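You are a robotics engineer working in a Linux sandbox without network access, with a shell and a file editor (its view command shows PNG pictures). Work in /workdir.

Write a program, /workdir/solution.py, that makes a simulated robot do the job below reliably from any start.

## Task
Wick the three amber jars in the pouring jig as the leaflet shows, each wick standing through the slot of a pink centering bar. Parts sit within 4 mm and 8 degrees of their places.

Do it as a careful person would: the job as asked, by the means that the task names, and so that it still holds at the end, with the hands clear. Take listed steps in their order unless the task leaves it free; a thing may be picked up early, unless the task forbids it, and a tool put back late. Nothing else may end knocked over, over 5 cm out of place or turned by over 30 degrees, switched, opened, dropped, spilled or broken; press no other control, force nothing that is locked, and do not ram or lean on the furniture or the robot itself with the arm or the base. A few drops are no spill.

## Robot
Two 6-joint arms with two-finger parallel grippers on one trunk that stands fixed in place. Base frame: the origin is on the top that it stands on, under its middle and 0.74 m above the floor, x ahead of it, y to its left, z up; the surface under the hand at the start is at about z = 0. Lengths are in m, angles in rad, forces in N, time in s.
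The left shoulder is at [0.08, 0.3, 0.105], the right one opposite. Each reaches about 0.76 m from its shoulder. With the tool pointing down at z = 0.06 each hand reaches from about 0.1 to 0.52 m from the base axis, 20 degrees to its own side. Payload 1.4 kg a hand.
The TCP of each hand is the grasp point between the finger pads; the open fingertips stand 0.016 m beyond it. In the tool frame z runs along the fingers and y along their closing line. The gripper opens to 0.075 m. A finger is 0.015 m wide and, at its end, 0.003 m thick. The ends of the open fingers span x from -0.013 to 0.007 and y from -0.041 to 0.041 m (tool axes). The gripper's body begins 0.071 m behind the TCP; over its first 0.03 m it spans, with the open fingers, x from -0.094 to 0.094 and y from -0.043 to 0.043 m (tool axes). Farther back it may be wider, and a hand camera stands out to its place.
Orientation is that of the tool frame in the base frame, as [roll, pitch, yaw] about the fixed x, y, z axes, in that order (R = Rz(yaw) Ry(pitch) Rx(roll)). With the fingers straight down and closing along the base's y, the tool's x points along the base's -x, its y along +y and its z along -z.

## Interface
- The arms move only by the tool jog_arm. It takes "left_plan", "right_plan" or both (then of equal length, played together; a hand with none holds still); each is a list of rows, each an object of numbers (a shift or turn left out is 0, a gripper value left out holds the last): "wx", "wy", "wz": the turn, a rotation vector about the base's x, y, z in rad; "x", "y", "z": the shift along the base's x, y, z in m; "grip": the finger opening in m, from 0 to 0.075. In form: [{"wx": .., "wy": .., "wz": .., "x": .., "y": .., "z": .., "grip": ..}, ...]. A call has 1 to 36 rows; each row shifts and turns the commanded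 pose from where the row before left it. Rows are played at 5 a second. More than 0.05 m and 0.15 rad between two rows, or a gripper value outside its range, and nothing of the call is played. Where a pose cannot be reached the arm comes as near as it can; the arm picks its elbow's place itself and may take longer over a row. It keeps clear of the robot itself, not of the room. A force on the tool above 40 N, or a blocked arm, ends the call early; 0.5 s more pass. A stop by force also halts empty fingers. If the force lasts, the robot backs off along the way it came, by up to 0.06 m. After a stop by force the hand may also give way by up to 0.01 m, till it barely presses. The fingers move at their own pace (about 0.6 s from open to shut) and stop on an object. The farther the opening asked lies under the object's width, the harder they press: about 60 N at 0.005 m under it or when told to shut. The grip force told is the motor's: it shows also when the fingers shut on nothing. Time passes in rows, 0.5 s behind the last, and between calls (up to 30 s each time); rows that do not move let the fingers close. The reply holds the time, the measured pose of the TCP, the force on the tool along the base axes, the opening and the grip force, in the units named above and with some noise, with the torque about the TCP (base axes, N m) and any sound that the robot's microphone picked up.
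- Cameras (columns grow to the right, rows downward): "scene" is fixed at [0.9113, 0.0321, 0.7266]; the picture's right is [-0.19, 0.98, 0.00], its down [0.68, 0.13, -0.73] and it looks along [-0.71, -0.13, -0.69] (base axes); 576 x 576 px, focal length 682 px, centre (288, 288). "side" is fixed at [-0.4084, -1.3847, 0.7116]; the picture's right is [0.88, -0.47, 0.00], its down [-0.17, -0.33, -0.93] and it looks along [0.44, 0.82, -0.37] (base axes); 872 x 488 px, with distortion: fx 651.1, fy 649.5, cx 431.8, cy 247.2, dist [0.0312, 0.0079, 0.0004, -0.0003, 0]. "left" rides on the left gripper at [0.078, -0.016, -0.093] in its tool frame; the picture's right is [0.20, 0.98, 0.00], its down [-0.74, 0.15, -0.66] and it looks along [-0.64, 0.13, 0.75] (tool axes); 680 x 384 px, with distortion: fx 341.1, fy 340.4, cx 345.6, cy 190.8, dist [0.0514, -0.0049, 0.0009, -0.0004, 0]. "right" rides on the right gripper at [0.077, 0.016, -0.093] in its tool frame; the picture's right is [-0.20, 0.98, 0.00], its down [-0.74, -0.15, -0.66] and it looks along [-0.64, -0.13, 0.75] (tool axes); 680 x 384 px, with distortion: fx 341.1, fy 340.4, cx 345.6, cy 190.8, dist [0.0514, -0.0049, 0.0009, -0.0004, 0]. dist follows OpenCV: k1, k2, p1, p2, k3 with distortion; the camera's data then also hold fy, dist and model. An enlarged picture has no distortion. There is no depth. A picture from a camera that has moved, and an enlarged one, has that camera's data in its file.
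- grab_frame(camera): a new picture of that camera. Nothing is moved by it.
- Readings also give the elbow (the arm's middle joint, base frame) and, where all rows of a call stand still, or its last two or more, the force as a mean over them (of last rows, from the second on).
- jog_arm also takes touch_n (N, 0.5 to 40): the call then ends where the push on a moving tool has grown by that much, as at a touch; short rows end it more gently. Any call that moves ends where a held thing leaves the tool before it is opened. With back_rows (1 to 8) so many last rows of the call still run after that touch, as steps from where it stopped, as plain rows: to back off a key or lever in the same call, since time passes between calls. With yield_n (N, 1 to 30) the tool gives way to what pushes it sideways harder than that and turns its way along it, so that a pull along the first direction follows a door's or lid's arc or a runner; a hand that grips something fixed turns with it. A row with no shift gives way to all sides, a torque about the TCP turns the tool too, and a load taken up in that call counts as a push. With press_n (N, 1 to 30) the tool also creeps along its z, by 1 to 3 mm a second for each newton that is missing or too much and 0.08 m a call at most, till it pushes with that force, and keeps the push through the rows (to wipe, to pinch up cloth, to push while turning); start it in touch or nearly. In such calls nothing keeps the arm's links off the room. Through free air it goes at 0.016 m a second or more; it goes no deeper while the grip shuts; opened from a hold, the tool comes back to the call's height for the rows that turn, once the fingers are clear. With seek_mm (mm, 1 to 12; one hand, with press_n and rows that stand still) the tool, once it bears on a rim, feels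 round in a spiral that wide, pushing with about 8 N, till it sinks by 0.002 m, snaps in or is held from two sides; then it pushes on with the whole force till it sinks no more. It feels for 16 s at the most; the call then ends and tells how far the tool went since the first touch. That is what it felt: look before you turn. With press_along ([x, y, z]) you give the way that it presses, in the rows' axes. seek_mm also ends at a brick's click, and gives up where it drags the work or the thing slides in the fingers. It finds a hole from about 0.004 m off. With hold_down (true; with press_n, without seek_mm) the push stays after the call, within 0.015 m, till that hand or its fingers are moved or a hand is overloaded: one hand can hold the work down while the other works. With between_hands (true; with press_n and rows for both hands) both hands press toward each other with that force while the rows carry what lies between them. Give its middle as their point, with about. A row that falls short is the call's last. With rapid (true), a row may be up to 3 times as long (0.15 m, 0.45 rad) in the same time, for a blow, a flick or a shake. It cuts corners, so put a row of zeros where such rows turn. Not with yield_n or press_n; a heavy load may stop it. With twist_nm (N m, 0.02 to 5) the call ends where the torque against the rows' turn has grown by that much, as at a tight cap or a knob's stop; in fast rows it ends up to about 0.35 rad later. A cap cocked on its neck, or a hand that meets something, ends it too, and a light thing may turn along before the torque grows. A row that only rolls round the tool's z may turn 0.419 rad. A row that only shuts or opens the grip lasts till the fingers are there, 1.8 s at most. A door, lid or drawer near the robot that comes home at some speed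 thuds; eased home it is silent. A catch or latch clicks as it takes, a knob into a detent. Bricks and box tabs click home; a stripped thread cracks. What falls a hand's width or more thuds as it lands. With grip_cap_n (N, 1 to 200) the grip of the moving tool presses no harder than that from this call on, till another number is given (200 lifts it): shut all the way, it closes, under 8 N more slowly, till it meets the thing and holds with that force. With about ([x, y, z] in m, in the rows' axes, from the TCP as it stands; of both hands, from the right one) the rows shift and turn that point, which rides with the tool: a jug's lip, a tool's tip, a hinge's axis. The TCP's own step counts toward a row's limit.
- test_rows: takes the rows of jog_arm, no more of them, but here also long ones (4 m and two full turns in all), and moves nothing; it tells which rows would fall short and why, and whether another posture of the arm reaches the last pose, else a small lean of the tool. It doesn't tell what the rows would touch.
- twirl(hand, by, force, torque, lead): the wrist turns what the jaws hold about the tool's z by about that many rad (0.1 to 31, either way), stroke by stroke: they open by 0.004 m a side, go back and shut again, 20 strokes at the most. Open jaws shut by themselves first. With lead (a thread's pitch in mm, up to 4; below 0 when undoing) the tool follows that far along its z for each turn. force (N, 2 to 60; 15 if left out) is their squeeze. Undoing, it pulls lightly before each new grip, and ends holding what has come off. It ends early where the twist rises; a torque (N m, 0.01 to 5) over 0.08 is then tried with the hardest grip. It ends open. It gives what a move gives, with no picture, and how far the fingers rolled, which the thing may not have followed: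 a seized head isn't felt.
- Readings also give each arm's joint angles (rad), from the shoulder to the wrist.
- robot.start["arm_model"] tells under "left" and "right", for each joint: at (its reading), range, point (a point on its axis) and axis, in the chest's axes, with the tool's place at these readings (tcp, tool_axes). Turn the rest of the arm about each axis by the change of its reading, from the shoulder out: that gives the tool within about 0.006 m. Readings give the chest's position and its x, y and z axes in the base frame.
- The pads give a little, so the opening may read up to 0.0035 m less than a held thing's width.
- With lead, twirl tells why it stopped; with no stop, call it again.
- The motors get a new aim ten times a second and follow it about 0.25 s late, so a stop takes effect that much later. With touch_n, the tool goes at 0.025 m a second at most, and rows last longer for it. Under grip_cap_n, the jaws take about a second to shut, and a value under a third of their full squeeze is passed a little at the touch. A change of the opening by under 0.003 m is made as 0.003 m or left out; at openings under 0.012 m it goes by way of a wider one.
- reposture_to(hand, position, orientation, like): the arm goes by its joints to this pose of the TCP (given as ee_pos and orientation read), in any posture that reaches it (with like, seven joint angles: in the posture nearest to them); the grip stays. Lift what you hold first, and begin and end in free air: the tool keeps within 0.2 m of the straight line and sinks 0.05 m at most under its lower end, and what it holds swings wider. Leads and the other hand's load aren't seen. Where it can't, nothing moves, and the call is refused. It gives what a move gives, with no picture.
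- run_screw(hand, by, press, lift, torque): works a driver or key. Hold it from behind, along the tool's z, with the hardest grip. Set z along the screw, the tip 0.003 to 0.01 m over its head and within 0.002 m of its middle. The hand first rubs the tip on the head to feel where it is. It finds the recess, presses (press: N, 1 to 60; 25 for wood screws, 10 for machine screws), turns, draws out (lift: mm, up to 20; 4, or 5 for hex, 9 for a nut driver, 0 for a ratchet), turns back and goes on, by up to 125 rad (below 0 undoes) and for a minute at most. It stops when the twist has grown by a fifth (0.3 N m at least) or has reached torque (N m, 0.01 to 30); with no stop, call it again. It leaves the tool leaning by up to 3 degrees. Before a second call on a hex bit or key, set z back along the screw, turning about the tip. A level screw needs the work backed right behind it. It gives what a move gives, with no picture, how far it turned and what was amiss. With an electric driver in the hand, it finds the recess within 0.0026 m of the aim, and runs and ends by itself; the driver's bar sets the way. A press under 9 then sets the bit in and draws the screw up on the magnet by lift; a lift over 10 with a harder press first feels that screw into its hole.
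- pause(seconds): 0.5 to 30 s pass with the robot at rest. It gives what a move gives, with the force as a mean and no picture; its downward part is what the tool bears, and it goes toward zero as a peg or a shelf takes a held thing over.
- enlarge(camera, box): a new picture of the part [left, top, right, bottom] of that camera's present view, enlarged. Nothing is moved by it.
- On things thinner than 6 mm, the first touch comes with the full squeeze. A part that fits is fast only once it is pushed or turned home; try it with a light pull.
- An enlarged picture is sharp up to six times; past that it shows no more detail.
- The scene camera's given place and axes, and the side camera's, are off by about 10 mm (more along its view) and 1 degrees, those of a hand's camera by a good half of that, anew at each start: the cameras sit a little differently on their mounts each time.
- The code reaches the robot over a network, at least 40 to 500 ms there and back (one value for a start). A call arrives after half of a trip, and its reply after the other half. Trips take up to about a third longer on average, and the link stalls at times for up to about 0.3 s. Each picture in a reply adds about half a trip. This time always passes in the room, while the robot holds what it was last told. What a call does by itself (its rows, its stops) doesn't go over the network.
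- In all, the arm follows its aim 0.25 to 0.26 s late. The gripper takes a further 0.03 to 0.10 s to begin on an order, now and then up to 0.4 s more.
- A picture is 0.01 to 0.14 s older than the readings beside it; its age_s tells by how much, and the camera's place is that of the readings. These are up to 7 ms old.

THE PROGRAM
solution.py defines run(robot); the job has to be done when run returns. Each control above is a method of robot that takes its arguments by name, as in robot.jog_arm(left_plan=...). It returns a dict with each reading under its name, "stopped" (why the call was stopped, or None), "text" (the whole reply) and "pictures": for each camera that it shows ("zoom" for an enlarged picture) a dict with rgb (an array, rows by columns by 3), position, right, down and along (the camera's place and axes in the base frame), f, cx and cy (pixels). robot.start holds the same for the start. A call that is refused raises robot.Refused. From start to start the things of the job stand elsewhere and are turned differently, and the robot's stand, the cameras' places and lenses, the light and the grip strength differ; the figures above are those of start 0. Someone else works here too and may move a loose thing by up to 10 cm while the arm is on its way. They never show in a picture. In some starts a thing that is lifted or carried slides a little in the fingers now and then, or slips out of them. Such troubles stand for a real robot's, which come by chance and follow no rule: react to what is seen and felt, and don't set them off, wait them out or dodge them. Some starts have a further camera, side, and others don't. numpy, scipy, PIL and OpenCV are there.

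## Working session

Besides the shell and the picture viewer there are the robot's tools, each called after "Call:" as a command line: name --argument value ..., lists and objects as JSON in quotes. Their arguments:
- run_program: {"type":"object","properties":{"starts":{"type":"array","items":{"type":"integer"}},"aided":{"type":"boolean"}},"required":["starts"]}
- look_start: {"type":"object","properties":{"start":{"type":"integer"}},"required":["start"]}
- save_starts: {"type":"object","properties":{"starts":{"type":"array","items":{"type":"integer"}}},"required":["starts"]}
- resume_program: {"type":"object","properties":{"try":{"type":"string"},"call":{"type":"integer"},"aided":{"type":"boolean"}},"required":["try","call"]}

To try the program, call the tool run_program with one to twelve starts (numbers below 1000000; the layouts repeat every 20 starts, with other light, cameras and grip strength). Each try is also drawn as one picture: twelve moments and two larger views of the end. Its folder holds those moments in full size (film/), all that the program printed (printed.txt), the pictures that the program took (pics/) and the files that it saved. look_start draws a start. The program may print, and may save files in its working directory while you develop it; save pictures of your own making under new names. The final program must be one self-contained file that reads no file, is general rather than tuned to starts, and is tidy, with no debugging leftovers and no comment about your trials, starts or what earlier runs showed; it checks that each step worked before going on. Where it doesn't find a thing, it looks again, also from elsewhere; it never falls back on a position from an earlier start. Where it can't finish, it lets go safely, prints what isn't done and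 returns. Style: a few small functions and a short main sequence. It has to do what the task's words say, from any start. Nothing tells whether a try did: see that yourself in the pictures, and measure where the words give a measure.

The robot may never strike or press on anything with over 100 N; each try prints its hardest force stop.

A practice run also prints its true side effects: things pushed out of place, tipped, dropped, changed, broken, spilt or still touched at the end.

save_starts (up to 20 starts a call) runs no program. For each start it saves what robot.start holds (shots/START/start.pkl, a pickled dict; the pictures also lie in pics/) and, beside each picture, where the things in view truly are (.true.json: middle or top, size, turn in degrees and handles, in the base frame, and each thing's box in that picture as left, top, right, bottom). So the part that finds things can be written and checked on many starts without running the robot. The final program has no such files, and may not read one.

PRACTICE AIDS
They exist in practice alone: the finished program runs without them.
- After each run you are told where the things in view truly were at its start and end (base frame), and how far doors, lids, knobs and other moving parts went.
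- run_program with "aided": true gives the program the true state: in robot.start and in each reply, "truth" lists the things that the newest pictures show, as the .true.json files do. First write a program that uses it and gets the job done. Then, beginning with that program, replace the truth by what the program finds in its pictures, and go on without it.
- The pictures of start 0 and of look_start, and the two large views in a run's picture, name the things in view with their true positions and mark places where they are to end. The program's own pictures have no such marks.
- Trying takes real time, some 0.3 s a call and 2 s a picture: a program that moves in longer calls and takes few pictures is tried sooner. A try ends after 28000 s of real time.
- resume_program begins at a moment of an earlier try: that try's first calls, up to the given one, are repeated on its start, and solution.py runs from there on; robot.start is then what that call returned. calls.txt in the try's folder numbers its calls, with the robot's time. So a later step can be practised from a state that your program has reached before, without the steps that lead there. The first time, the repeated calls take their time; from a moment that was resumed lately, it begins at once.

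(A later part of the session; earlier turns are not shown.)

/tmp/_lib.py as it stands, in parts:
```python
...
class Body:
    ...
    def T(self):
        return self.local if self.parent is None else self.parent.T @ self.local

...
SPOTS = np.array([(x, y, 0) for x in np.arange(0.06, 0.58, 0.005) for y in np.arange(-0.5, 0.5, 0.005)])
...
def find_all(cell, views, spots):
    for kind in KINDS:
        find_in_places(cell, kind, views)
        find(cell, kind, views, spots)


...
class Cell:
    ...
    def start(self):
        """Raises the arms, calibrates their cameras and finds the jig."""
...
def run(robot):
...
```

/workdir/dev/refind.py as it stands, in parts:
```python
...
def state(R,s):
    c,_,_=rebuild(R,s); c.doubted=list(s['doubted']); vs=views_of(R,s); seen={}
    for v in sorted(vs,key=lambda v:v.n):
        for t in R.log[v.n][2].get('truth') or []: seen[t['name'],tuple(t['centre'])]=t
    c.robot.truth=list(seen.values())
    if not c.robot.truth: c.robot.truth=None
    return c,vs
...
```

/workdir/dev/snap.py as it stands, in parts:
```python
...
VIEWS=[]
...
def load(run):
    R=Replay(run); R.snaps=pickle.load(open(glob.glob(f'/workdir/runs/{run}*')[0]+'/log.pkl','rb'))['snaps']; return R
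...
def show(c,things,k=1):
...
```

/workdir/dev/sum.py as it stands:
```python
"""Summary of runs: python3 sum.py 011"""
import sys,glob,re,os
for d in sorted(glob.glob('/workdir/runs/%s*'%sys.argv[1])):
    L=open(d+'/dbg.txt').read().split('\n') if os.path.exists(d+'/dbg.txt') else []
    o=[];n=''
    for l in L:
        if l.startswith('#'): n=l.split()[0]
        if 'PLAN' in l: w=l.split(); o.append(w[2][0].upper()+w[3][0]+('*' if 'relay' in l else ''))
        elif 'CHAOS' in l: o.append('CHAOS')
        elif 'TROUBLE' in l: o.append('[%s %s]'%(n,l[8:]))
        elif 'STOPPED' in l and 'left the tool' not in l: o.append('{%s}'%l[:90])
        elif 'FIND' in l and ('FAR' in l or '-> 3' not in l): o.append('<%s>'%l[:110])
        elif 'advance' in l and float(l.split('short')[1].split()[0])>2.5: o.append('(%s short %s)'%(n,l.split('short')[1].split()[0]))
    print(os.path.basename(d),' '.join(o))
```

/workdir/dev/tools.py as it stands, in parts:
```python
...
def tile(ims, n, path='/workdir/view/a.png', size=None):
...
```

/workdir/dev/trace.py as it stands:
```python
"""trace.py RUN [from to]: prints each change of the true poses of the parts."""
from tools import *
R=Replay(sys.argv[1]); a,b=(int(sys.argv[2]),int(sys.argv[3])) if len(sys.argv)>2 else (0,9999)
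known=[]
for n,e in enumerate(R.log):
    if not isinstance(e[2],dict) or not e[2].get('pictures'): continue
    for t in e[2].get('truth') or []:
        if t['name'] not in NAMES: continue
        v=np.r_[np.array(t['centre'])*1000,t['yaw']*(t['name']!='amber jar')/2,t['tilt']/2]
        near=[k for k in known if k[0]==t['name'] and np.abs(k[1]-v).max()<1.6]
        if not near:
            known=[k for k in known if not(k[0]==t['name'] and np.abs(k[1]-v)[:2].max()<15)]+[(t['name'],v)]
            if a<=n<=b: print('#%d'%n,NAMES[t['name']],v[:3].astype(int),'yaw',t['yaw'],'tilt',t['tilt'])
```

Call:
run_program --starts '[60,61,65,66,67,71,73,74,75,76,78,79]' --aided true

```text
start 60: the program did not end by itself; ended at 79 s after 28 calls; force stops 0; side effects: none; picture: runs/017_start60/film.png
truly, at the start (base frame, m): amber jar middle [0.291, 0.152, 0.042], turned -158.0 degrees; wooden wick middle [0.395, -0.035, 0.058], turned -82.0 degrees; centering bar middle [0.224, -0.346, 0.012], turned -9.0 degrees; amber jar middle [0.385, 0.13, 0.042], turned -90.0 degrees; wooden wick middle [0.395, -0.095, 0.058], turned -100.0 degrees; centering bar middle [0.331, -0.295, 0.02], turned -88.0 degrees; amber jar middle [0.405, 0.04, 0.042], turned -90.0 degrees; wooden wick middle [0.395, -0.155, 0.058], turned -87.0 degrees; centering bar middle [0.462, -0.291, 0.02], turned -27.0 degrees; yellow tea towel middle [0.363, -0.492, 0.008], its own corners [[0.211, -0.447, 0.001], [0.213, -0.578, 0.001], [0.258, -0.537, 0.006], [0.424, -0.384, 0.001]], 35% lying open; wicking board middle [0.355, -0.07, 0.01], turned -90.0 degrees; pouring jig middle [0.28, -0.07, 0.023], turned -90.0 degrees; leaflet middle [0.636, -0.065, 0.133], turned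 -91.0 degrees
truly, at the end (base frame, m): amber jar middle [0.291, 0.152, 0.042], turned -158.0 degrees; wooden wick middle [0.395, -0.035, 0.058], turned -82.0 degrees; centering bar middle [0.224, -0.346, 0.012], turned -9.0 degrees; amber jar middle [0.385, 0.13, 0.042], turned -90.0 degrees; wooden wick middle [0.395, -0.095, 0.058], turned -100.0 degrees; centering bar middle [0.331, -0.295, 0.02], turned -88.0 degrees; amber jar middle [0.405, 0.04, 0.042], turned -90.0 degrees; wooden wick middle [0.395, -0.155, 0.058], turned -87.0 degrees; centering bar middle [0.462, -0.291, 0.02], turned -27.0 degrees; yellow tea towel middle [0.363, -0.492, 0.008], its own corners [[0.211, -0.447, 0.001], [0.213, -0.578, 0.001], [0.258, -0.537, 0.006], [0.424, -0.384, 0.001]], 35% lying open; wicking board middle [0.355, -0.07, 0.01], turned -90.0 degrees; pouring jig middle [0.28, -0.07, 0.023], turned -90.0 degrees; leaflet middle [0.636, -0.065, 0.133], turned -91.0 degrees

start 61: the simulator could not run this start; take another

start 65: the program did not end by itself; ended at 79 s after 28 calls; force stops 0; side effects: none; picture: runs/017_start65/film.png
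truly, at the start (base frame, m): amber jar middle [0.285, 0.23, 0.042], turned -90.0 degrees; wooden wick middle [0.395, 0.065, 0.058], turned -82.0 degrees; centering bar middle [0.306, -0.19, 0.02], turned -176.0 degrees; amber jar middle [0.455, 0.192, 0.042], turned 55.0 degrees; wooden wick middle [0.395, 0.005, 0.058], turned -100.0 degrees; centering bar middle [0.191, -0.209, 0.011], turned 50.0 degrees; amber jar middle [0.352, 0.315, 0.03], turned 85.0 degrees; wooden wick middle [0.395, -0.055, 0.058], turned -87.0 degrees; centering bar middle [0.412, -0.138, 0.02], turned 93.0 degrees; yellow tea towel middle [0.363, -0.392, 0.008], its own corners [[0.211, -0.347, 0.001], [0.213, -0.478, 0.001], [0.258, -0.437, 0.006], [0.424, -0.284, 0.001]], 35% lying open; wicking board middle [0.355, 0.03, 0.01], turned -90.0 degrees; pouring jig middle [0.28, 0.03, 0.023], turned -90.0 degrees; leaflet middle [0.63, -0.008, 0.133], turned -91.0 degrees
truly, at the end (base frame, m): amber jar middle [0.285, 0.23, 0.042], turned -90.0 degrees; wooden wick middle [0.395, 0.065, 0.058], turned -82.0 degrees; centering bar middle [0.306, -0.19, 0.02], turned -176.0 degrees; amber jar middle [0.455, 0.192, 0.042], turned 55.0 degrees; wooden wick middle [0.395, 0.005, 0.058], turned -100.0 degrees; centering bar middle [0.191, -0.209, 0.011], turned 50.0 degrees; amber jar middle [0.352, 0.315, 0.03], turned 85.0 degrees; wooden wick middle [0.395, -0.055, 0.058], turned -87.0 degrees; centering bar middle [0.412, -0.138, 0.02], turned 93.0 degrees; yellow tea towel middle [0.363, -0.392, 0.008], its own corners [[0.211, -0.347, 0.001], [0.213, -0.478, 0.001], [0.258, -0.437, 0.006], [0.424, -0.284, 0.001]], 35% lying open; leaflet middle [0.63, -0.008, 0.133], turned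 -91.0 degrees; wicking board middle [0.355, 0.03, 0.01], turned -90.0 degrees; pouring jig middle [0.28, 0.03, 0.023], turned -90.0 degrees

start 66: the program did not end by itself; ended at 83 s after 28 calls; force stops 0; side effects: none; picture: runs/017_start66/film.png
truly, at the start (base frame, m): amber jar middle [0.299, 0.211, 0.03], turned 106.0 degrees; wooden wick middle [0.345, -0.035, 0.058], turned -82.0 degrees; centering bar middle [0.275, -0.282, 0.02], turned -119.0 degrees; amber jar middle [0.412, 0.07, 0.042], turned 21.0 degrees; wooden wick middle [0.345, -0.095, 0.058], turned -100.0 degrees; centering bar middle [0.176, -0.335, 0.015], turned -60.0 degrees; amber jar middle [0.426, -0.052, 0.042], turned -9.0 degrees; wooden wick middle [0.345, -0.155, 0.058], turned -87.0 degrees; centering bar middle [0.409, -0.33, 0.017], turned 66.0 degrees; yellow tea towel middle [0.313, -0.492, 0.008], its own corners [[0.161, -0.447, 0.001], [0.163, -0.578, 0.001], [0.208, -0.537, 0.006], [0.374, -0.384, 0.001]], 35% lying open; wicking board middle [0.305, -0.07, 0.01], turned -90.0 degrees; leaflet middle [0.575, -0.07, 0.133], turned -90.0 degrees; pouring jig middle [0.23, -0.07, 0.023], turned -90.0 degrees
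truly, at the end (base frame, m): amber jar middle [0.299, 0.211, 0.03], turned 106.0 degrees; wooden wick middle [0.345, -0.035, 0.058], turned -82.0 degrees; centering bar middle [0.275, -0.282, 0.02], turned -119.0 degrees; amber jar middle [0.412, 0.07, 0.042], turned 21.0 degrees; wooden wick middle [0.345, -0.095, 0.058], turned -100.0 degrees; centering bar middle [0.176, -0.335, 0.015], turned -60.0 degrees; amber jar middle [0.426, -0.052, 0.042], turned -9.0 degrees; wooden wick middle [0.345, -0.155, 0.058], turned -87.0 degrees; centering bar middle [0.409, -0.33, 0.017], turned 66.0 degrees; yellow tea towel middle [0.313, -0.492, 0.008], its own corners [[0.161, -0.447, 0.001], [0.163, -0.578, 0.001], [0.208, -0.537, 0.006], [0.374, -0.384, 0.001]], 35% lying open; wicking board middle [0.305, -0.07, 0.01], turned -90.0 degrees; leaflet middle [0.575, -0.07, 0.133], turned -90.0 degrees; pouring jig middle [0.23, -0.07, 0.023], turned -90.0 degrees

start 67: the simulator could not run this start; take another

start 71: the program did not end by itself; ended at 89 s after 28 calls; force stops 0; side effects: none; picture: runs/017_start71/film.png
truly, at the start (base frame, m): amber jar middle [0.303, 0.25, 0.042], turned -48.0 degrees; wooden wick middle [0.395, 0.065, 0.058], turned -82.0 degrees; centering bar middle [0.239, -0.247, 0.008], turned 14.0 degrees; amber jar middle [0.385, 0.23, 0.042], turned -90.0 degrees; wooden wick middle [0.395, 0.005, 0.058], turned -100.0 degrees; centering bar middle [0.189, -0.159, 0.008], turned -79.0 degrees; amber jar middle [0.456, 0.128, 0.042], turned 23.0 degrees; wooden wick middle [0.395, -0.055, 0.058], turned -87.0 degrees; centering bar middle [0.453, -0.16, 0.02], turned 146.0 degrees; yellow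 tea towel middle [0.363, -0.392, 0.008], its own corners [[0.211, -0.347, 0.001], [0.213, -0.478, 0.001], [0.258, -0.437, 0.006], [0.424, -0.284, 0.001]], 35% lying open; wicking board middle [0.355, 0.03, 0.01], turned -90.0 degrees; pouring jig middle [0.28, 0.03, 0.023], turned -90.0 degrees; leaflet middle [0.616, 0.005, 0.133], turned -89.0 degrees
truly, at the end (base frame, m): amber jar middle [0.303, 0.25, 0.042], turned -48.0 degrees; wooden wick middle [0.395, 0.065, 0.058], turned -82.0 degrees; centering bar middle [0.239, -0.247, 0.008], turned 14.0 degrees; amber jar middle [0.385, 0.23, 0.042], turned -90.0 degrees; wooden wick middle [0.395, 0.005, 0.058], turned -100.0 degrees; centering bar middle [0.189, -0.159, 0.008], turned -79.0 degrees; amber jar middle [0.456, 0.128, 0.042], turned 23.0 degrees; wooden wick middle [0.395, -0.055, 0.058], turned -87.0 degrees; centering bar middle [0.453, -0.16, 0.02], turned 146.0 degrees; yellow tea towel middle [0.363, -0.392, 0.008], its own corners [[0.211, -0.347, 0.001], [0.213, -0.478, 0.001], [0.258, -0.437, 0.006], [0.424, -0.284, 0.001]], 35% lying open; leaflet middle [0.616, 0.005, 0.133], turned -89.0 degrees; wicking board middle [0.355, 0.03, 0.01], turned -90.0 degrees; pouring jig middle [0.28, 0.03, 0.023], turned -90.0 degrees

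start 73: the simulator could not run this start; take another

start 74: the simulator could not run this start; take another

start 75: the program ran to its end; ended at 2353 s after 1066 calls; force stops 0; side effects: none; picture: runs/017_start75/film.png
truly, at the start (base frame, m): amber jar middle [0.319, 0.211, 0.035], turned 107.0 degrees; wooden wick middle [0.395, -0.035, 0.058], turned -82.0 degrees; centering bar middle [0.182, -0.187, 0.008], turned 124.0 degrees; amber jar middle [0.385, 0.13, 0.042], turned -90.0 degrees; wooden wick middle [0.395, -0.095, 0.058], turned -100.0 degrees; centering bar middle [0.224, -0.283, 0.02], turned -39.0 degrees; amber jar middle [0.405, -0.222, 0.042], turned -90.0 degrees; wooden wick middle [0.395, -0.155, 0.058], turned -87.0 degrees; centering bar middle [0.464, -0.122, 0.02], turned -121.0 degrees; yellow tea towel middle [0.363, -0.492, 0.008], its own corners [[0.211, -0.447, 0.001], [0.213, -0.578, 0.001], [0.258, -0.537, 0.006], [0.424, -0.384, 0.001]], 35% lying open; wicking board middle [0.355, -0.07, 0.01], turned -90.0 degrees; pouring jig middle [0.28, -0.07, 0.023], turned -90.0 degrees; leaflet middle [0.618, -0.084, 0.133], turned -92.0 degrees; orange t-shirt middle [0.131, 0.628, 0.032], its own corners (two of the hem, then the upper outer ends) [[0.135, 0.549, 0.001], [0.127, 0.621, 0.001], [0.229, 0.677, 0.001], [0.054, 0.573, 0.001]], the middle of its top edge [0.153, 0.712, 0.005], 20% lying open
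truly, at the end (base frame, m): amber jar middle [0.28, -0.071, 0.048], turned 47.0 degrees; wooden wick middle [0.28, -0.07, 0.069], turned -90.0 degrees; centering bar middle [0.281, 0.017, 0.081], turned 90.0 degrees; amber jar middle [0.28, 0.017, 0.048], turned -98.0 degrees; wooden wick middle [0.28, -0.157, 0.069], turned -90.0 degrees; centering bar middle [0.28, -0.071, 0.081], turned 90.0 degrees; amber jar middle [0.28, -0.159, 0.048], turned -29.0 degrees; wooden wick middle [0.28, 0.018, 0.07], turned -90.0 degrees; centering bar middle [0.28, -0.158, 0.081], turned -90.0 degrees; yellow tea towel middle [0.363, -0.492, 0.008], its own corners [[0.211, -0.447, 0.001], [0.213, -0.578, 0.001], [0.258, -0.537, 0.006], [0.424, -0.384, 0.001]], 35% lying open; leaflet middle [0.618, -0.084, 0.133], turned -92.0 degrees; wicking board middle [0.355, -0.07, 0.01], turned -90.0 degrees; pouring jig middle [0.28, -0.07, 0.023], turned -90.0 degrees
Trouble: a wick has been moved
Trouble: a jar has been moved
Trouble: a jar is not where it was
Trouble: a wick has been moved
Trouble: a wick has been moved
Trouble: a jar is not where it was
Trouble: a wick has been moved
Trouble: a jar is not where it was
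Trouble: a wick is not where it was
Trouble: a wick is not to be seen
Trouble: a wick is not where it was
Trouble: a wick is not where it was
Trouble: a bar is not where it was
Trouble: a bar is not to be seen
Trouble: a bar is not where it was
Trouble: the fingers did not get a bar
Trouble: a bar is not to be seen
All jars are in place.
All wicks are in place.
All bars are in place.
cpu 353 s, calls 1066, pictures 468

start 76: the program ran to its end; ended at 973 s after 507 calls; force stops 0; side effects: none; picture: runs/017_start76/film.png
truly, at the start (base frame, m): amber jar middle [0.323, 0.215, 0.042], turned 95.0 degrees; wooden wick middle [0.395, 0.065, 0.058], turned -82.0 degrees; centering bar middle [0.313, -0.249, 0.008], turned -17.0 degrees; amber jar middle [0.351, 0.316, 0.03], turned -93.0 degrees; wooden wick middle [0.395, 0.005, 0.058], turned -100.0 degrees; centering bar middle [0.194, -0.216, 0.008], turned -83.0 degrees; amber jar middle [0.446, 0.154, 0.042], turned 150.0 degrees; wooden wick middle [0.395, -0.055, 0.058], turned -87.0 degrees; centering bar middle [0.456, -0.155, 0.02], turned 77.0 degrees; yellow tea towel middle [0.363, -0.392, 0.008], its own corners [[0.211, -0.347, 0.001], [0.213, -0.478, 0.001], [0.258, -0.437, 0.006], [0.424, -0.284, 0.001]], 35% lying open; wicking board middle [0.355, 0.03, 0.01], turned -90.0 degrees; pouring jig middle [0.28, 0.03, 0.023], turned -90.0 degrees; leaflet middle [0.618, 0.049, 0.133], turned -89.0 degrees
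truly, at the end (base frame, m): amber jar middle [0.28, -0.059, 0.048], turned 56.0 degrees; wooden wick middle [0.28, 0.117, 0.069], turned -91.0 degrees; centering bar middle [0.28, -0.059, 0.081], turned 90.0 degrees; amber jar middle [0.28, 0.029, 0.048], turned -143.0 degrees; wooden wick middle [0.28, 0.029, 0.069], turned -91.0 degrees; centering bar middle [0.194, -0.216, 0.008], turned -83.0 degrees; amber jar middle [0.281, 0.117, 0.048], turned 131.0 degrees; wooden wick middle [0.279, -0.058, 0.069], turned -90.0 degrees; centering bar middle [0.28, 0.029, 0.081], turned 90.0 degrees; yellow tea towel middle [0.363, -0.392, 0.008], its own corners [[0.211, -0.347, 0.001], [0.213, -0.478, 0.001], [0.258, -0.437, 0.006], [0.424, -0.284, 0.001]], 35% lying open; wicking board middle [0.355, 0.03, 0.01], turned -90.0 degrees; leaflet middle [0.618, 0.049, 0.133], turned -89.0 degrees; pouring jig middle [0.28, 0.03, 0.023], turned -90.0 degrees
Trouble: the right arm cannot reach its aim
Trouble: the left arm finds no free way
Trouble: the left arm finds no free way
Trouble: the left arm finds no free way
Trouble: the left arm finds no free way
Trouble: the left arm finds no free way
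Trouble: the left arm finds no free way
All jars are in place.
All wicks are in place.
Not done: 1 of the 3 bars not in place.
cpu 137 s, calls 507, pictures 173

start 78: the simulator could not run this start; take another

start 79: the simulator could not run this start; take another
```

```bash
cd /workdir; free -m; nproc; cat /sys/fs/cgroup/memory.max /sys/fs/cgroup/memory.events /sys/fs/cgroup/memory.peak 2>/dev/null; df -h /workdir | tail -1; ls runs | grep 017; for s in 60 65; do ls runs/017_start$s; cat runs/017_start$s/printed.txt; tail -3 runs/017_start$s/dbg.txt; tail -3 runs/017_start$s/calls.txt | cut -c1-200; done; ps aux --sort=-rss | head -5 | cut -c1-200
```

```text
               total        used        free      shared  buff/cache   available
Mem:            3984         298        3756          13         108        3686
Swap:              0           0           0
2
/dev/vda        252G  4.3G   77G   6% /
017_start60
017_start61
017_start65
017_start66
017_start67
017_start71
017_start73
017_start74
017_start75
017_start76
017_start78
017_start79
calls.txt
dbg.txt
film
film.png
pics
printed.txt
solution.py
#27   fix True [0.2 0.2 -1.3|0.5 -0.2 -0.2]
#28 FIND jar 0 -> 3 err(0.4 1.3 0.9 t1/0 z42) err(-0.1 1.6 -0.7 t2/0 z42) err(0.9 0.7 -0.0 t1/0 z42)
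#28 FIND wick 0 -> 3 err(0.3 0.1 -0.3 y2 t0/0 z58) err(0.2 0.1 -0.5 y2 t0/0 z58) err(0.3 0.1 -0.1 y-0 t0/0 z58)
26 78.2 s jog_arm
27 78.5 s grab_frame
28 79.1 s grab_frame
calls.txt
dbg.txt
film
film.png
pics
printed.txt
solution.py
#25   fix False [0.0 0.0 0.0|-0.0 -0.0 0.0]
#27   fix True [0.6 -0.4 -5.0|0.8 -0.9 -0.3]
#28 FIND jar 0 -> 3 err(0.3 0.5 0.6 t0/0 z42) err(0.3 0.4 0.7 t0/0 z42) err(0.3 0.3 -0.2 t0/0 z30)
26 78.0 s jog_arm
27 78.3 s grab_frame
28 78.9 s grab_frame
USER       PID %CPU %MEM    VSZ   RSS TTY      STAT START   TIME COMMAND
root         1  0.4  0.3  66340 13804 ?        S<Ll 15:30   1:43 /process_api --firecracker-init --addr 0.0.0.0:2024 --max-ws-buffer-size 32768 --block-local-connections --log-vsock-port 5002 --contro
agent    24953  0.0  0.1   7112  4220 ?        R    21:29   0:00 ps aux --sort=-rss
agent    24955  0.0  0.0   7696  3328 ?        S    21:29   0:00 cut -c1-200
```

```bash
cd /workdir/dev; export OMP_NUM_THREADS=1; python3 sum.py 017; /usr/bin/time -v python3 refind.py 016_start41:28 2>&1 | egrep "start41|Maximum res|Elapsed" || python3 - <<'E'
import subprocess,resource
subprocess.run('python3 refind.py 016_start41:28',shell=True)
print(resource.getrusage(resource.RUSAGE_CHILDREN).ru_maxrss/1e3,'MB')
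E
```

```text
017_start60 
017_start61 <#28 FIND jar 0 -> 3 err(0.3 -1.3 0.4 t1/0 z42) FAR(306 205 30) err(2.0 -0.3 -1.2 t2/0 z42)>
017_start65 
017_start66 
017_start67 
017_start71 
017_start73 
017_start74 
017_start75 <#33 FIND jar 0 -> 2 err(1.3 1.0 -0.2 t1/0 z42) err(0.1 0.0 0.1 t0/0 z42)> <#33 FIND bar 0 -> 1 err(0.4 -0.2 -0.2 y0 t1/0 z20)> Rj [#36 a wick has been moved] <#48 FIND jar 2 -> 3 FAR(414 -181 42)> <#48 FIND wick 2 -> 3 FAR(390 -80 18)> <#48 FIND bar 1 -> 2 FAR(450 -76 30)> Lj [#73 a jar has been moved] Rj [#86 a jar is not where it was] Rj Lj [#155 a wick has been moved] <#166 FIND wick 2 -> 2> Lj [#185 a wick has been moved] Lj [#199 a jar is not where it was] Lj Lj [#281 a wick has been moved] <#292 FIND wick 2 -> 2> Lj [#312 a jar is not where it was] Lj Rw Rw [#433 a wick is not where it was] <#445 FIND wick 2 -> 2> <#462 FIND wick 2 -> 2> Rw [#516 a wick is not to be seen] <#522 FIND wick 2 -> 3 FAR(420 -152 60)> Rw [#528 a wick is not where it was] <#540 FIND wick 2 -> 3 FAR(402 -128 58)> Rw [#544 a wick is not where it was] Rw Rb Rb [#717 a bar is not where it was] <#728 FIND bar 2 -> 2> <#745 FIND bar 2 -> 2> Rb [#813 a bar is not to be seen] <#819 FIND bar 2 -> 2> Rb [#840 a bar is not where it was] <#851 FIND bar 2 -> 3 FAR(207 -194 9)> Rb (#862 short 11.6) [#866 the fingers did not get a bar] <#894 FIND bar 2 -> 2> [#894 a bar is not to be seen] Rb (#977 short 3.0) (#1013 short 2.8)
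017_start76 [#25 the right arm cannot reach its aim] Lj Lj Lj Lw Lw Rw Rb Rb Lb [#482 the left arm finds no free way] Lb [#487 the left arm finds no free way] Lb [#492 the left arm finds no free way] Lb [#497 the left arm finds no free way] Lb [#502 the left arm finds no free way] Lb [#507 the left arm finds no free way]
017_start78 
017_start79 
6_start41 28 9v 25s  -> 9 bar err(-4.4 0.7 -4.2 y4 t4/8 z11) 
545.316 MB
```

```bash
dmesg 2>/dev/null | grep -i -E "oom|killed" | tail -5; cd /workdir; head -50 runs/017_start75/dbg.txt | cut -c1-200; cd dev; python3 trace.py 017_start75 0 330
```

```text
#3   grip 30.0 -> 30.2 [-0.9 0.8 0.4|0.3 -0.3 0.4]
#5   grip 75.0 -> 74.9 [0.2 0.0 -0.1|-0.0 0.0 -0.1]
#7   grip 30.0 -> 29.5 [-1.2 -0.7 0.0|-0.1 0.0 -0.3]
#9   grip 75.0 -> 75.0 [-0.2 0.3 0.2|0.2 -0.1 -0.1]
#18   fix True [-11.1 12.3 6.0|-2.6 1.9 -1.1]
#20   fix True [-8.2 3.7 0.1|-0.1 -0.5 0.0]
#22   fix False [0.0 -0.0 0.0|0.0 -0.0 0.0]
#24   fix False [-0.0 0.0 -0.0|0.0 -0.0 -0.0]
#26   fix True [-5.5 -2.2 2.6|0.8 -0.0 0.0]
#28   fix True [-0.1 1.1 -1.9|0.3 -0.1 -0.2]
#30   fix True [1.9 0.7 -0.5|-0.3 -0.2 -0.0]
#32   fix True [0.9 0.8 -1.3|0.5 -0.1 -0.2]
#33 FIND jar 0 -> 2 err(1.3 1.0 -0.2 t1/0 z42) err(0.1 0.0 0.1 t0/0 z42)
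#33 FIND wick 0 -> 3 err(0.2 -0.0 -0.1 y1 t0/0 z58) err(0.5 0.2 -0.8 y-1 t0/0 z58) err(0.3 0.3 0.1 y-4 t0/0 z58)
#33 FIND bar 0 -> 1 err(0.4 -0.2 -0.2 y0 t1/0 z20)
#33 PLAN right jar [ 408. -227.   42.] -> [ 285. -159.   48.]  g1 cost 0.7
#33   grip 74.0 -> 75.0 [-0.0 0.0 -0.0|-0.0 0.0 -0.0]
#36   fix False [-0.0 0.0 0.0|-0.0 -0.0 0.0]
TROUBLE a wick has been moved
#40   fix False [0.0 0.0 0.0|-0.0 -0.0 -0.0]
#41   fix False [-0.0 0.0 0.0|-0.0 -0.0 0.0]
#43   grip 75.0 -> 75.0 [0.0 -0.0 0.0|0.0 -0.0 0.0]
#44   fix True [0.2 0.3 0.1|0.0 -0.1 -0.1]
#48 FIND jar 2 -> 3 FAR(414 -181 42)
#48 FIND wick 2 -> 3 FAR(390 -80 18)
#48 FIND bar 1 -> 2 FAR(450 -76 30)
#51   fix True [-0.3 0.1 -0.0|0.0 0.0 -0.2]
#54   fix True [-0.9 -0.0 1.1|-0.0 -0.1 0.2]
#57   fix False [0.0 -0.0 0.0|0.0 -0.0 0.0]
#59   fix True [-1.1 2.2 -2.3|0.2 -0.3 0.0]
#62   fix True [-0.5 -0.4 -0.4|0.1 -0.1 0.2]
#64   fix True [-1.0 -0.1 -0.0|0.1 -0.1 -0.0]
#67   fix True [-0.4 -0.3 -0.4|0.0 0.0 -0.0]
#70   fix True [0.3 0.3 0.0|0.0 0.0 -0.1]
#71 FIND bar 2 -> 3 err(0.1 0.2 0.2 y-1 t0/0 z20)
#71 PLAN left jar [399. 127.  42.] -> [290.  17.  48.]  g1 cost 0.8
#71   grip 74.0 -> 74.9 [-0.0 0.0 0.0|-0.0 0.0 0.0]
#73   fix True [-0.3 0.3 0.2|0.1 0.0 -0.1]
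TROUBLE a jar has been moved
#77   fix True [0.3 -0.0 0.2|0.0 0.0 -0.0]
#78   fix True [0.1 0.0 -0.0|0.1 -0.0 0.0]
#79   grip 75.0 -> 74.9 [0.0 -0.0 0.0|0.0 -0.0 0.0]
#80   fix True [-0.0 0.2 0.2|-0.0 0.0 -0.0]
#83 FIND jar 2 -> 3 err(-0.2 -0.3 0.9 t1/0 z42)
#83 PLAN right jar [ 418. -186.   42.] -> [ 285. -159.   48.]  g1 cost 0.9
#83   grip 74.0 -> 75.0 [0.0 0.0 0.0|0.0 0.0 -0.0]
#85   fix True [1.1 -0.0 0.1|0.1 -0.0 0.0]
#86   look hand [0.0 0.0 0.0|-0.0 0.0 0.0] | jar 0.25 FAR(416 -184 42) d[-2.8 -2.5 -0.1|-0.3 -0.1 0.0]
TROUBLE a jar is not where it was
#90   grip 75.0 -> 75.0 [0.0 0.0 0.0|0.0 -0.0 0.0]
#3 jar [319 211  35] yaw 107.0 tilt 14
#3 wick [395 -35  58] yaw -82.0 tilt 0
#3 bar [ 182 -187    8] yaw 124.0 tilt 0
#3 jar [385 130  42] yaw -90.0 tilt 0
#3 wick [395 -95  58] yaw -100.0 tilt 0
#3 bar [ 224 -283   20] yaw -39.0 tilt 0
#3 jar [ 405 -222   42] yaw -90.0 tilt 0
#3 wick [ 395 -155   58] yaw -87.0 tilt 0
#3 bar [ 464 -122   20] yaw -121.0 tilt 0
#72 jar [432  44  42] yaw -91.0 tilt 0
#127 jar [ 280 -160   83] yaw -29.0 tilt 2
#134 jar [ 280 -157   72] yaw -29.0 tilt 1
#147 jar [ 280 -158   48] yaw -29.0 tilt 0
#246 jar [278 -68  75] yaw 48.0 tilt 0
#252 jar [280 -70  73] yaw 48.0 tilt 1
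#264 jar [280 -70  48] yaw 48.0 tilt 0
```

View /workdir/runs/017_start75/film.png

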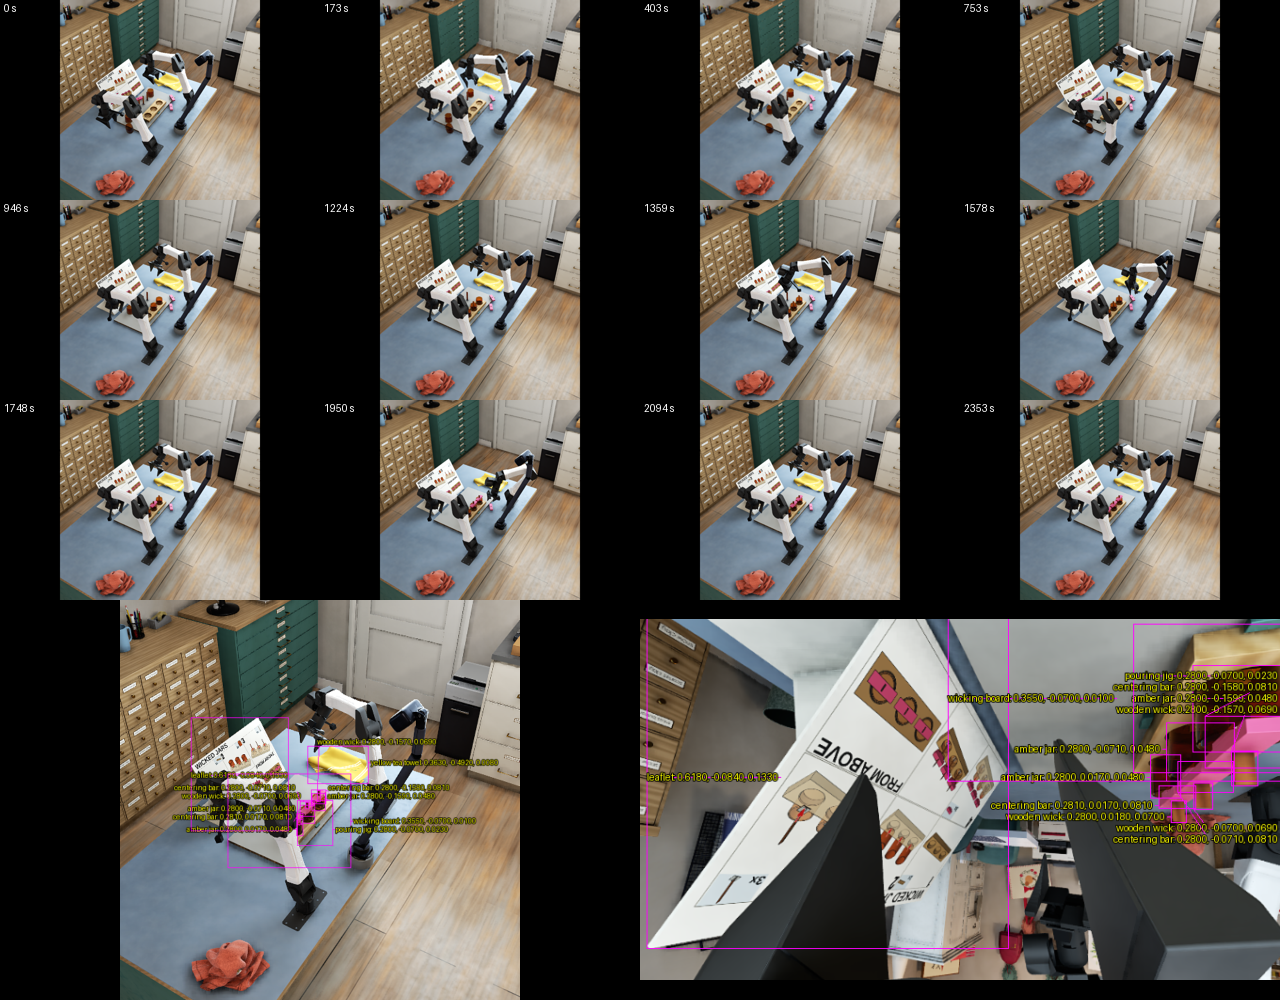

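```bash
cd /workdir/dev; export OMP_NUM_THREADS=1; sed -n 9,50p ../runs/017_start75/calls.txt | cut -c1-60 | paste - - - ; python3 - <<'E'
from snap import *
R=load('017_start75')
print([(s['n'],s['what']) for s in R.snaps][:12])
import refind
s=[s for s in R.snaps if s['what']=='find'][0]
c,vs=refind.state(R,s)
print(c.jig.T[:3,3],np.degrees(np.arctan2(c.jig.T[1,0],c.jig.T[0,0])), c._jig)
VIEWS[:]=vs
tile(show(c,[]),3,size=(600,360))
E
```

```text
9 19.2 s jog_arm	10 19.7 s grab_frame	11 20.6 s grab_frame
12 25.6 s jog_arm	13 29.1 s jog_arm	14 29.5 s grab_frame
15 30.8 s grab_frame	16 32.0 s grab_frame	17 40.5 s jog_arm
18 41.0 s grab_frame	19 49.2 s jog_arm	20 49.6 s grab_frame
21 57.4 s jog_arm	22 57.8 s grab_frame	23 64.4 s jog_arm
24 64.8 s grab_frame	25 72.2 s jog_arm	26 72.6 s grab_frame
27 80.3 s jog_arm	28 80.6 s grab_frame	29 92.1 s jog_arm
30 93.0 s grab_frame	31 130.7 s jog_arm	32 131.6 s grab_frame
33 134.9 s grab_frame	34 173.2 s jog_arm	35 174.8 s jog_arm
36 175.4 s grab_frame	37 176.3 s grab_frame	38 177.1 s enlarge
39 177.9 s enlarge	40 178.7 s grab_frame	41 179.7 s grab_frame
42 188.3 s jog_arm	43 190.2 s jog_arm	44 190.8 s grab_frame
45 191.8 s grab_frame	46 192.6 s enlarge	47 193.3 s enlarge
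48 194.1 s enlarge	49 216.8 s jog_arm	50 218.3 s jog_arm
[(33, 'find'), (35, 'refresh'), (39, 'refresh'), (40, 'refresh'), (43, 'refresh'), (48, 'find'), (71, 'find'), (72, 'refresh'), (76, 'refresh'), (77, 'refresh'), (79, 'refresh'), (83, 'find')]
[ 0.29 -0.07  0.01] -91.55805534093109 [0.28, -0.07, 0.023]
```

View /workdir/view/a.png

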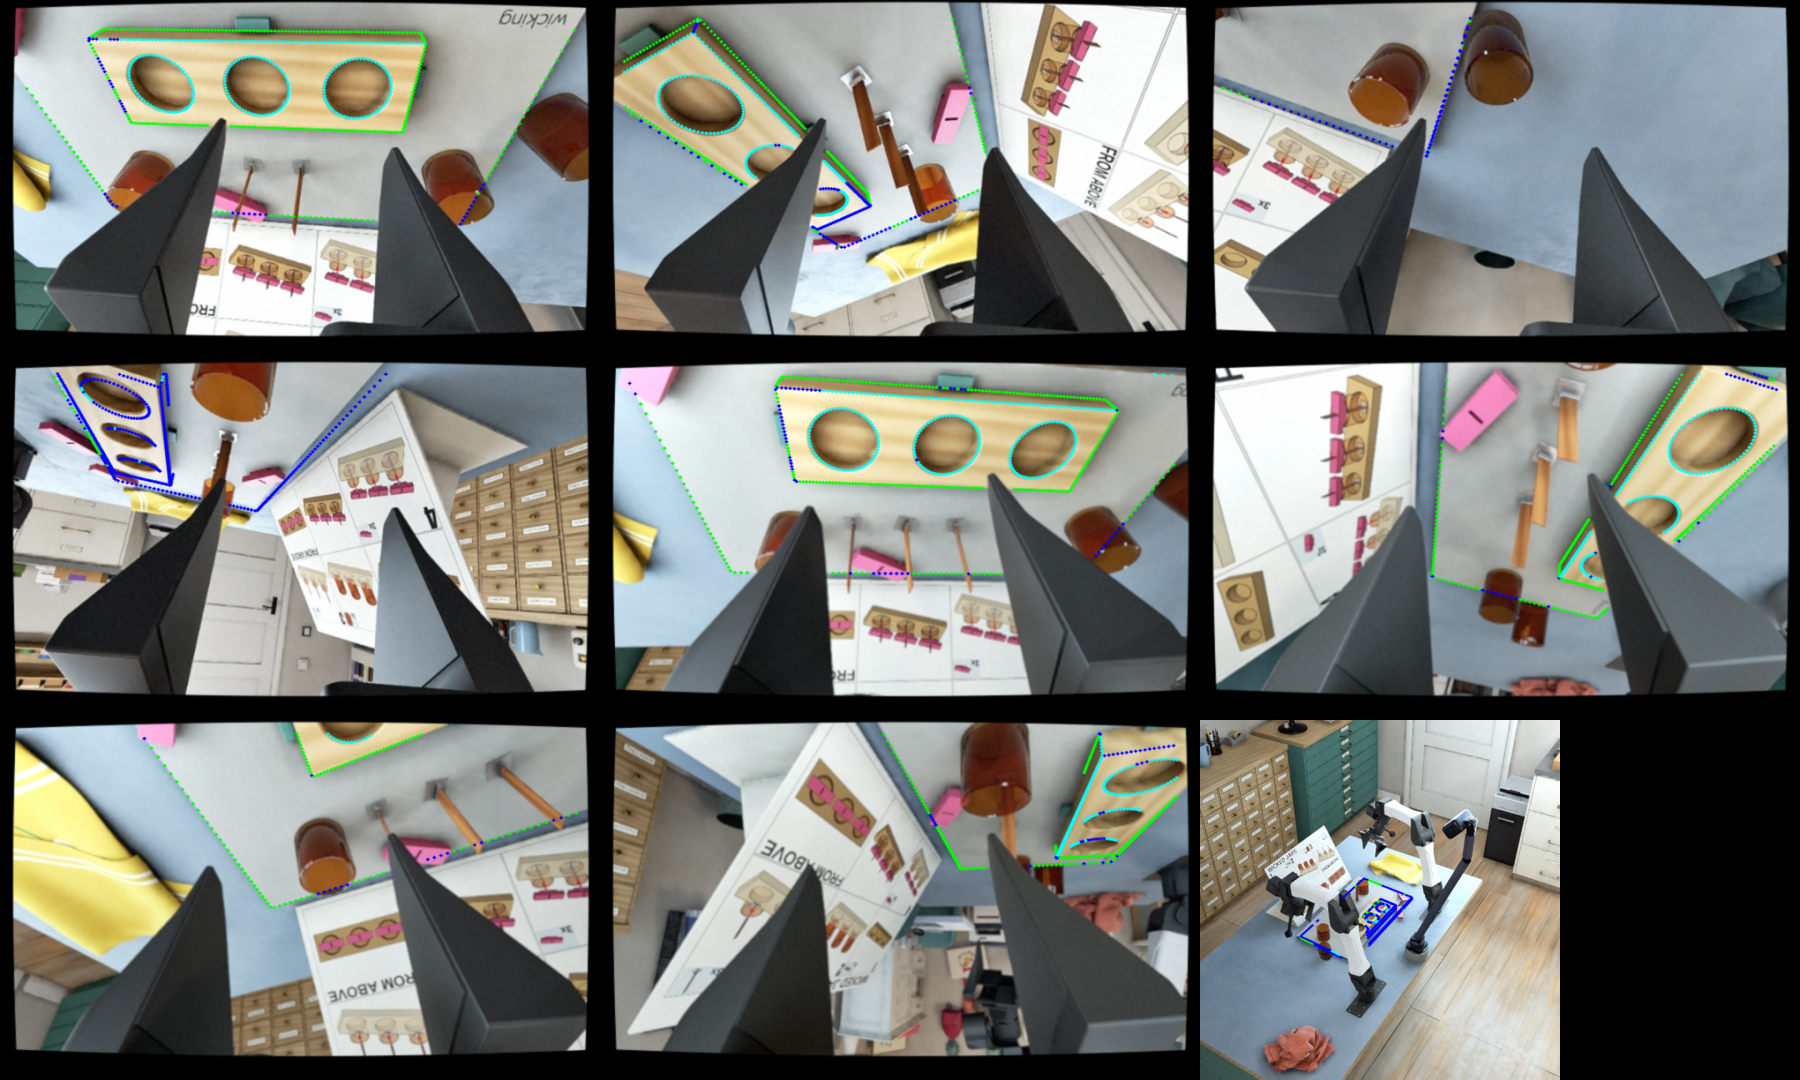

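```bash
cd /workdir/dev; export OMP_NUM_THREADS=1; cat tools.py | head -70; python3 - <<'E'
import pickle,glob,numpy as np
np.set_printoptions(precision=2,suppress=True)
o=[]
for n in range(40):
    s=pickle.load(open(f'/workdir/shots/{n}/start.pkl','rb')); p=s['pictures']['scene']
    d=np.linalg.norm(np.array(p['position'])-[0.3,0,0])
    o.append('%d %s %s f%d %.1fpx/cm%s%s'%(n,np.array(p['position']),p['rgb'].shape[1::-1],p['f'],p['f']/d/100,' dist'*('dist' in p),' side'*('side' in s['pictures'])))
for a,b in zip(o[:20],o[20:]): print(a.ljust(68),b)
E
```

```text
import glob, pickle, json, sys, os
def load_src(upto='z'):
    code = ''.join(open(f).read() for f in sorted(glob.glob('/workdir/src/*.py')) if os.path.basename(f)[0] <= upto)
    open('/tmp/_lib.py', 'w').write(code)
    return compile(code, '/tmp/_lib.py', 'exec')
import numpy as np, cv2
np.set_printoptions(precision=2, suppress=True, linewidth=200)
def unpack(p):
    p = dict(p)
    if 'png' in p: p['rgb'] = cv2.imdecode(p['png'], 1)[:, :, ::-1]
    return p
def cam_pose(p):
    from scipy.spatial.transform import Rotation
    T = np.eye(4); T[:3, :3] = Rotation.from_matrix(np.column_stack([p['right'], p['down'], p['along']])).as_matrix(); T[:3, 3] = p['position']
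    return T
def truth(i):
    T = {}
    for f in glob.glob(f'/workdir/shots/{i}/pics/*.true.json'):
        for t in json.load(open(f))['things']: T[(t['name'], tuple(t['centre']))] = t
    return list(T.values())
def draw(view, conts, k=1, crop=None):
    im = np.ascontiguousarray((np.clip(view.rgb, 0, 1) ** 0.8 * 255).astype(np.uint8)[:, :, ::-1])
    im = cv2.resize(im, None, fx=k, fy=k, interpolation=cv2.INTER_CUBIC)
    for c in conts:
        for p, o in zip(c.pixels, c.outline):
            q = np.round(((p + 0.5) * k - 0.5) * 16).astype(int)
            cv2.circle(im, (int(q[0]), int(q[1])), 10, (0, 255, 0) if o else (255, 255, 0), -1, cv2.LINE_AA, 4)
    return im
def tile(ims, n, path='/workdir/view/a.png', size=None):
    if size: 
        out = []
        for i in ims:
            s = min(size[0] / i.shape[1], size[1] / i.shape[0]); j = cv2.resize(i, None, fx=s, fy=s, interpolation=cv2.INTER_AREA)
            o = np.zeros((size[1], size[0], 3), np.uint8); o[:j.shape[0], :j.shape[1]] = j[:size[1], :size[0]]; out.append(o)
        ims = out
    ims = list(ims)
    while len(ims) % n: ims.append(np.zeros_like(ims[0]))
    cv2.imwrite(path, np.vstack([np.hstack(ims[i:i + n]) for i in range(0, len(ims), n)]))
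class Replay:
    replay = True
    class Refused(Exception): pass
    class End(BaseException): pass
    def __init__(s, folder, strict=False):
        folder = glob.glob(f'/workdir/runs/{folder}*')[0] if not folder.startswith('/') else folder
        L = pickle.load(open(folder + '/log.pkl', 'rb')); s.start, s.log, s.i, s.truth = L['start'], L['log'], 0, L['start'].get('truth')
        fs = [f for f in sorted(glob.glob(folder + '/pics/*.png'), key=lambda f: int(os.path.basename(f).split('_')[0])) if not os.path.basename(f).startswith('000_')]
        s.files, k = {}, 0
        for i, e in enumerate(s.log):
            if isinstance(e[2], dict) and e[2]['pictures']: s.files[i] = fs[k]; k += 1
    def __getattr__(s, name):
        def call(**kw):
            while s.i < len(s.log) and s.log[s.i][0] != name and 'jog_arm' in (name, s.log[s.i][0]):
                if name == 'jog_arm': return s.last
                s.last = s.log[s.i][2]; s.i += 1
            if s.i >= len(s.log): raise Replay.End()
            n, k, r = s.log[s.i]
            assert n == name, (s.i, n, name)
            if isinstance(r, str): s.i += 1; raise Replay.Refused(r)
            r = dict(r)
            if r['pictures']: r['pictures'] = {c: dict(p, rgb=cv2.imread(s.files[s.i])[:, :, ::-1]) for c, p in r['pictures'].items()}
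            else: s.last = r
            if r.get('truth'): s.truth = r['truth']
            s.i += 1
            return r
        return call
NAMES = {'amber jar': 'jar', 'wooden wick': 'wick', 'centering bar': 'bar'}
def to_true(cell, truth):
    """transform from the cell's frame to the true base frame"""
    j = [t for t in truth if t['name'] == 'pouring jig'][0]['centre']
    T = np.array([[0, 1, 0, j[0]], [-1, 0, 0, j[1]], [0, 0, 1, 0.012], [0, 0, 0, 1.]])
0 [0.91 0.03 0.73] (576, 576) f682 7.2px/cm side                     20 [0.93 0.43 1.07] (576, 576) f791 6.0px/cm side
1 [0.82 0.34 0.62] (576, 576) f568 6.5px/cm side                     21 [0.88 0.08 0.69] (576, 576) f653 7.3px/cm side
2 [ 0.81 -0.13  0.82] (576, 576) f644 6.6px/cm side                  22 [0.76 0.24 0.82] (576, 576) f645 6.7px/cm side
3 [-0.11  0.38  0.87] (576, 576) f662 6.4px/cm side                  23 [-0.14  0.47  0.79] (576, 576) f642 6.3px/cm side
4 [ 1.04 -0.13  1.07] (576, 576) f791 6.1px/cm side                  24 [ 0.75 -0.06  0.85] (576, 576) f644 6.7px/cm side
5 [-0.11 -0.33  0.77] (576, 576) f566 6.1px/cm side                  25 [0.86 0.71 0.89] (576, 576) f791 6.2px/cm side
6 [-0.23  0.45  0.72] (576, 576) f714 7.1px/cm side                  26 [-0.29  0.82  1.45] (576, 576) f791 4.5px/cm side
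7 [ 0.92 -0.18  0.66] (576, 576) f671 7.3px/cm side                  27 [ 0.94 -0.12  0.64] (576, 576) f654 7.1px/cm side
8 [-0.03  0.4   0.87] (576, 576) f684 6.8px/cm side                  28 [-0.13  0.34  0.86] (576, 576) f663 6.5px/cm side
9 [-0.08 -0.4   0.8 ] (576, 576) f583 6.0px/cm side                  29 [-0.14  0.37  0.78] (576, 576) f603 6.2px/cm side
10 [ 0.86 -0.15  0.68] (576, 576) f603 6.8px/cm side                 30 [ 0.81 -0.02  0.75] (576, 576) f634 7.0px/cm side
11 [ 0.68 -0.2   0.84] (576, 576) f615 6.5px/cm side                 31 [ 1.04 -0.15  1.03] (576, 576) f791 6.2px/cm side
12 [ 0.96 -0.03  0.59] (576, 576) f632 7.2px/cm side                 32 [ 1.18 -0.21  0.85] (576, 576) f791 6.4px/cm side
13 [ 0.89 -0.02  0.71] (576, 576) f673 7.3px/cm side                 33 [ 0.91 -0.09  0.67] (576, 576) f674 7.4px/cm side
14 [0.69 0.18 0.85] (576, 576) f616 6.5px/cm side                    34 [-0.14  0.38  0.74] (576, 576) f659 7.0px/cm side
15 [ 0.73 -0.12  0.83] (576, 576) f631 6.7px/cm side                 35 [-0.18  0.39  0.78] (576, 576) f791 7.9px/cm side
16 [0.93 0.06 0.63] (576, 576) f656 7.3px/cm side                    36 [1.14 0.22 0.91] (576, 576) f791 6.3px/cm side
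17 [ 0.77 -0.27  0.74] (576, 576) f622 6.8px/cm side                 37 [1.09 0.57 0.8 ] (576, 576) f791 6.3px/cm side
18 [-0.11  0.41  0.77] (576, 576) f736 7.7px/cm side                 38 [-0.09  0.55  1.14] (576, 576) f791 6.0px/cm side
19 [-0.2  -0.39  0.78] (576, 576) f627 6.3px/cm side                 39 [ 0.9  -0.14  0.6 ] (576, 576) f655 7.6px/cm side
```

```bash
cd /workdir/dev; export OMP_NUM_THREADS=1; python3 - <<'E'
import resource
rss=lambda t:print(t,resource.getrusage(resource.RUSAGE_SELF).ru_maxrss//1000,'MB')
from snap import *
import refind, snap
rss('imports')
R=load('016_start41'); s=[s for s in R.snaps if s['what']=='find'][0]
rss('log')
c,vs=refind.state(R,s); rss('views')
snap.ECHO=False
import tracemalloc; tracemalloc.start()
g=snap.guesses
def gg(*a):
    tracemalloc.reset_peak(); b=tracemalloc.get_traced_memory()[0]; r=g(*a); print(' guesses',a[0],'base',b//10**6,'peak',tracemalloc.get_traced_memory()[1]//10**6); return r
snap.guesses=gg
snap.find_all(c,vs,SPOTS); rss('end')
E
```

```text
imports 86 MB
log 122 MB
views 166 MB
 guesses amber base 112 peak 175
 guesses amber base 112 peak 174
 guesses amber base 112 peak 129
 guesses amber base 112 peak 184
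 guesses amber base 112 peak 195
 guesses amber base 112 peak 140
 guesses wick base 133 peak 180
 guesses wick base 133 peak 173
 guesses wick base 133 peak 147
 guesses wick base 133 peak 155
 guesses wick base 133 peak 186
 guesses wick base 133 peak 172
 guesses wick base 133 peak 154
 guesses wick base 133 peak 181
 guesses wick base 133 peak 165
 guesses pink base 232 peak 248
 guesses pink base 232 peak 246
 guesses pink base 232 peak 241
 guesses pink base 232 peak 250
 guesses pink base 232 peak 250
 guesses pink base 232 peak 241
 guesses pink base 232 peak 248
 guesses pink base 232 peak 246
 guesses pink base 232 peak 241
end 548 MB
```

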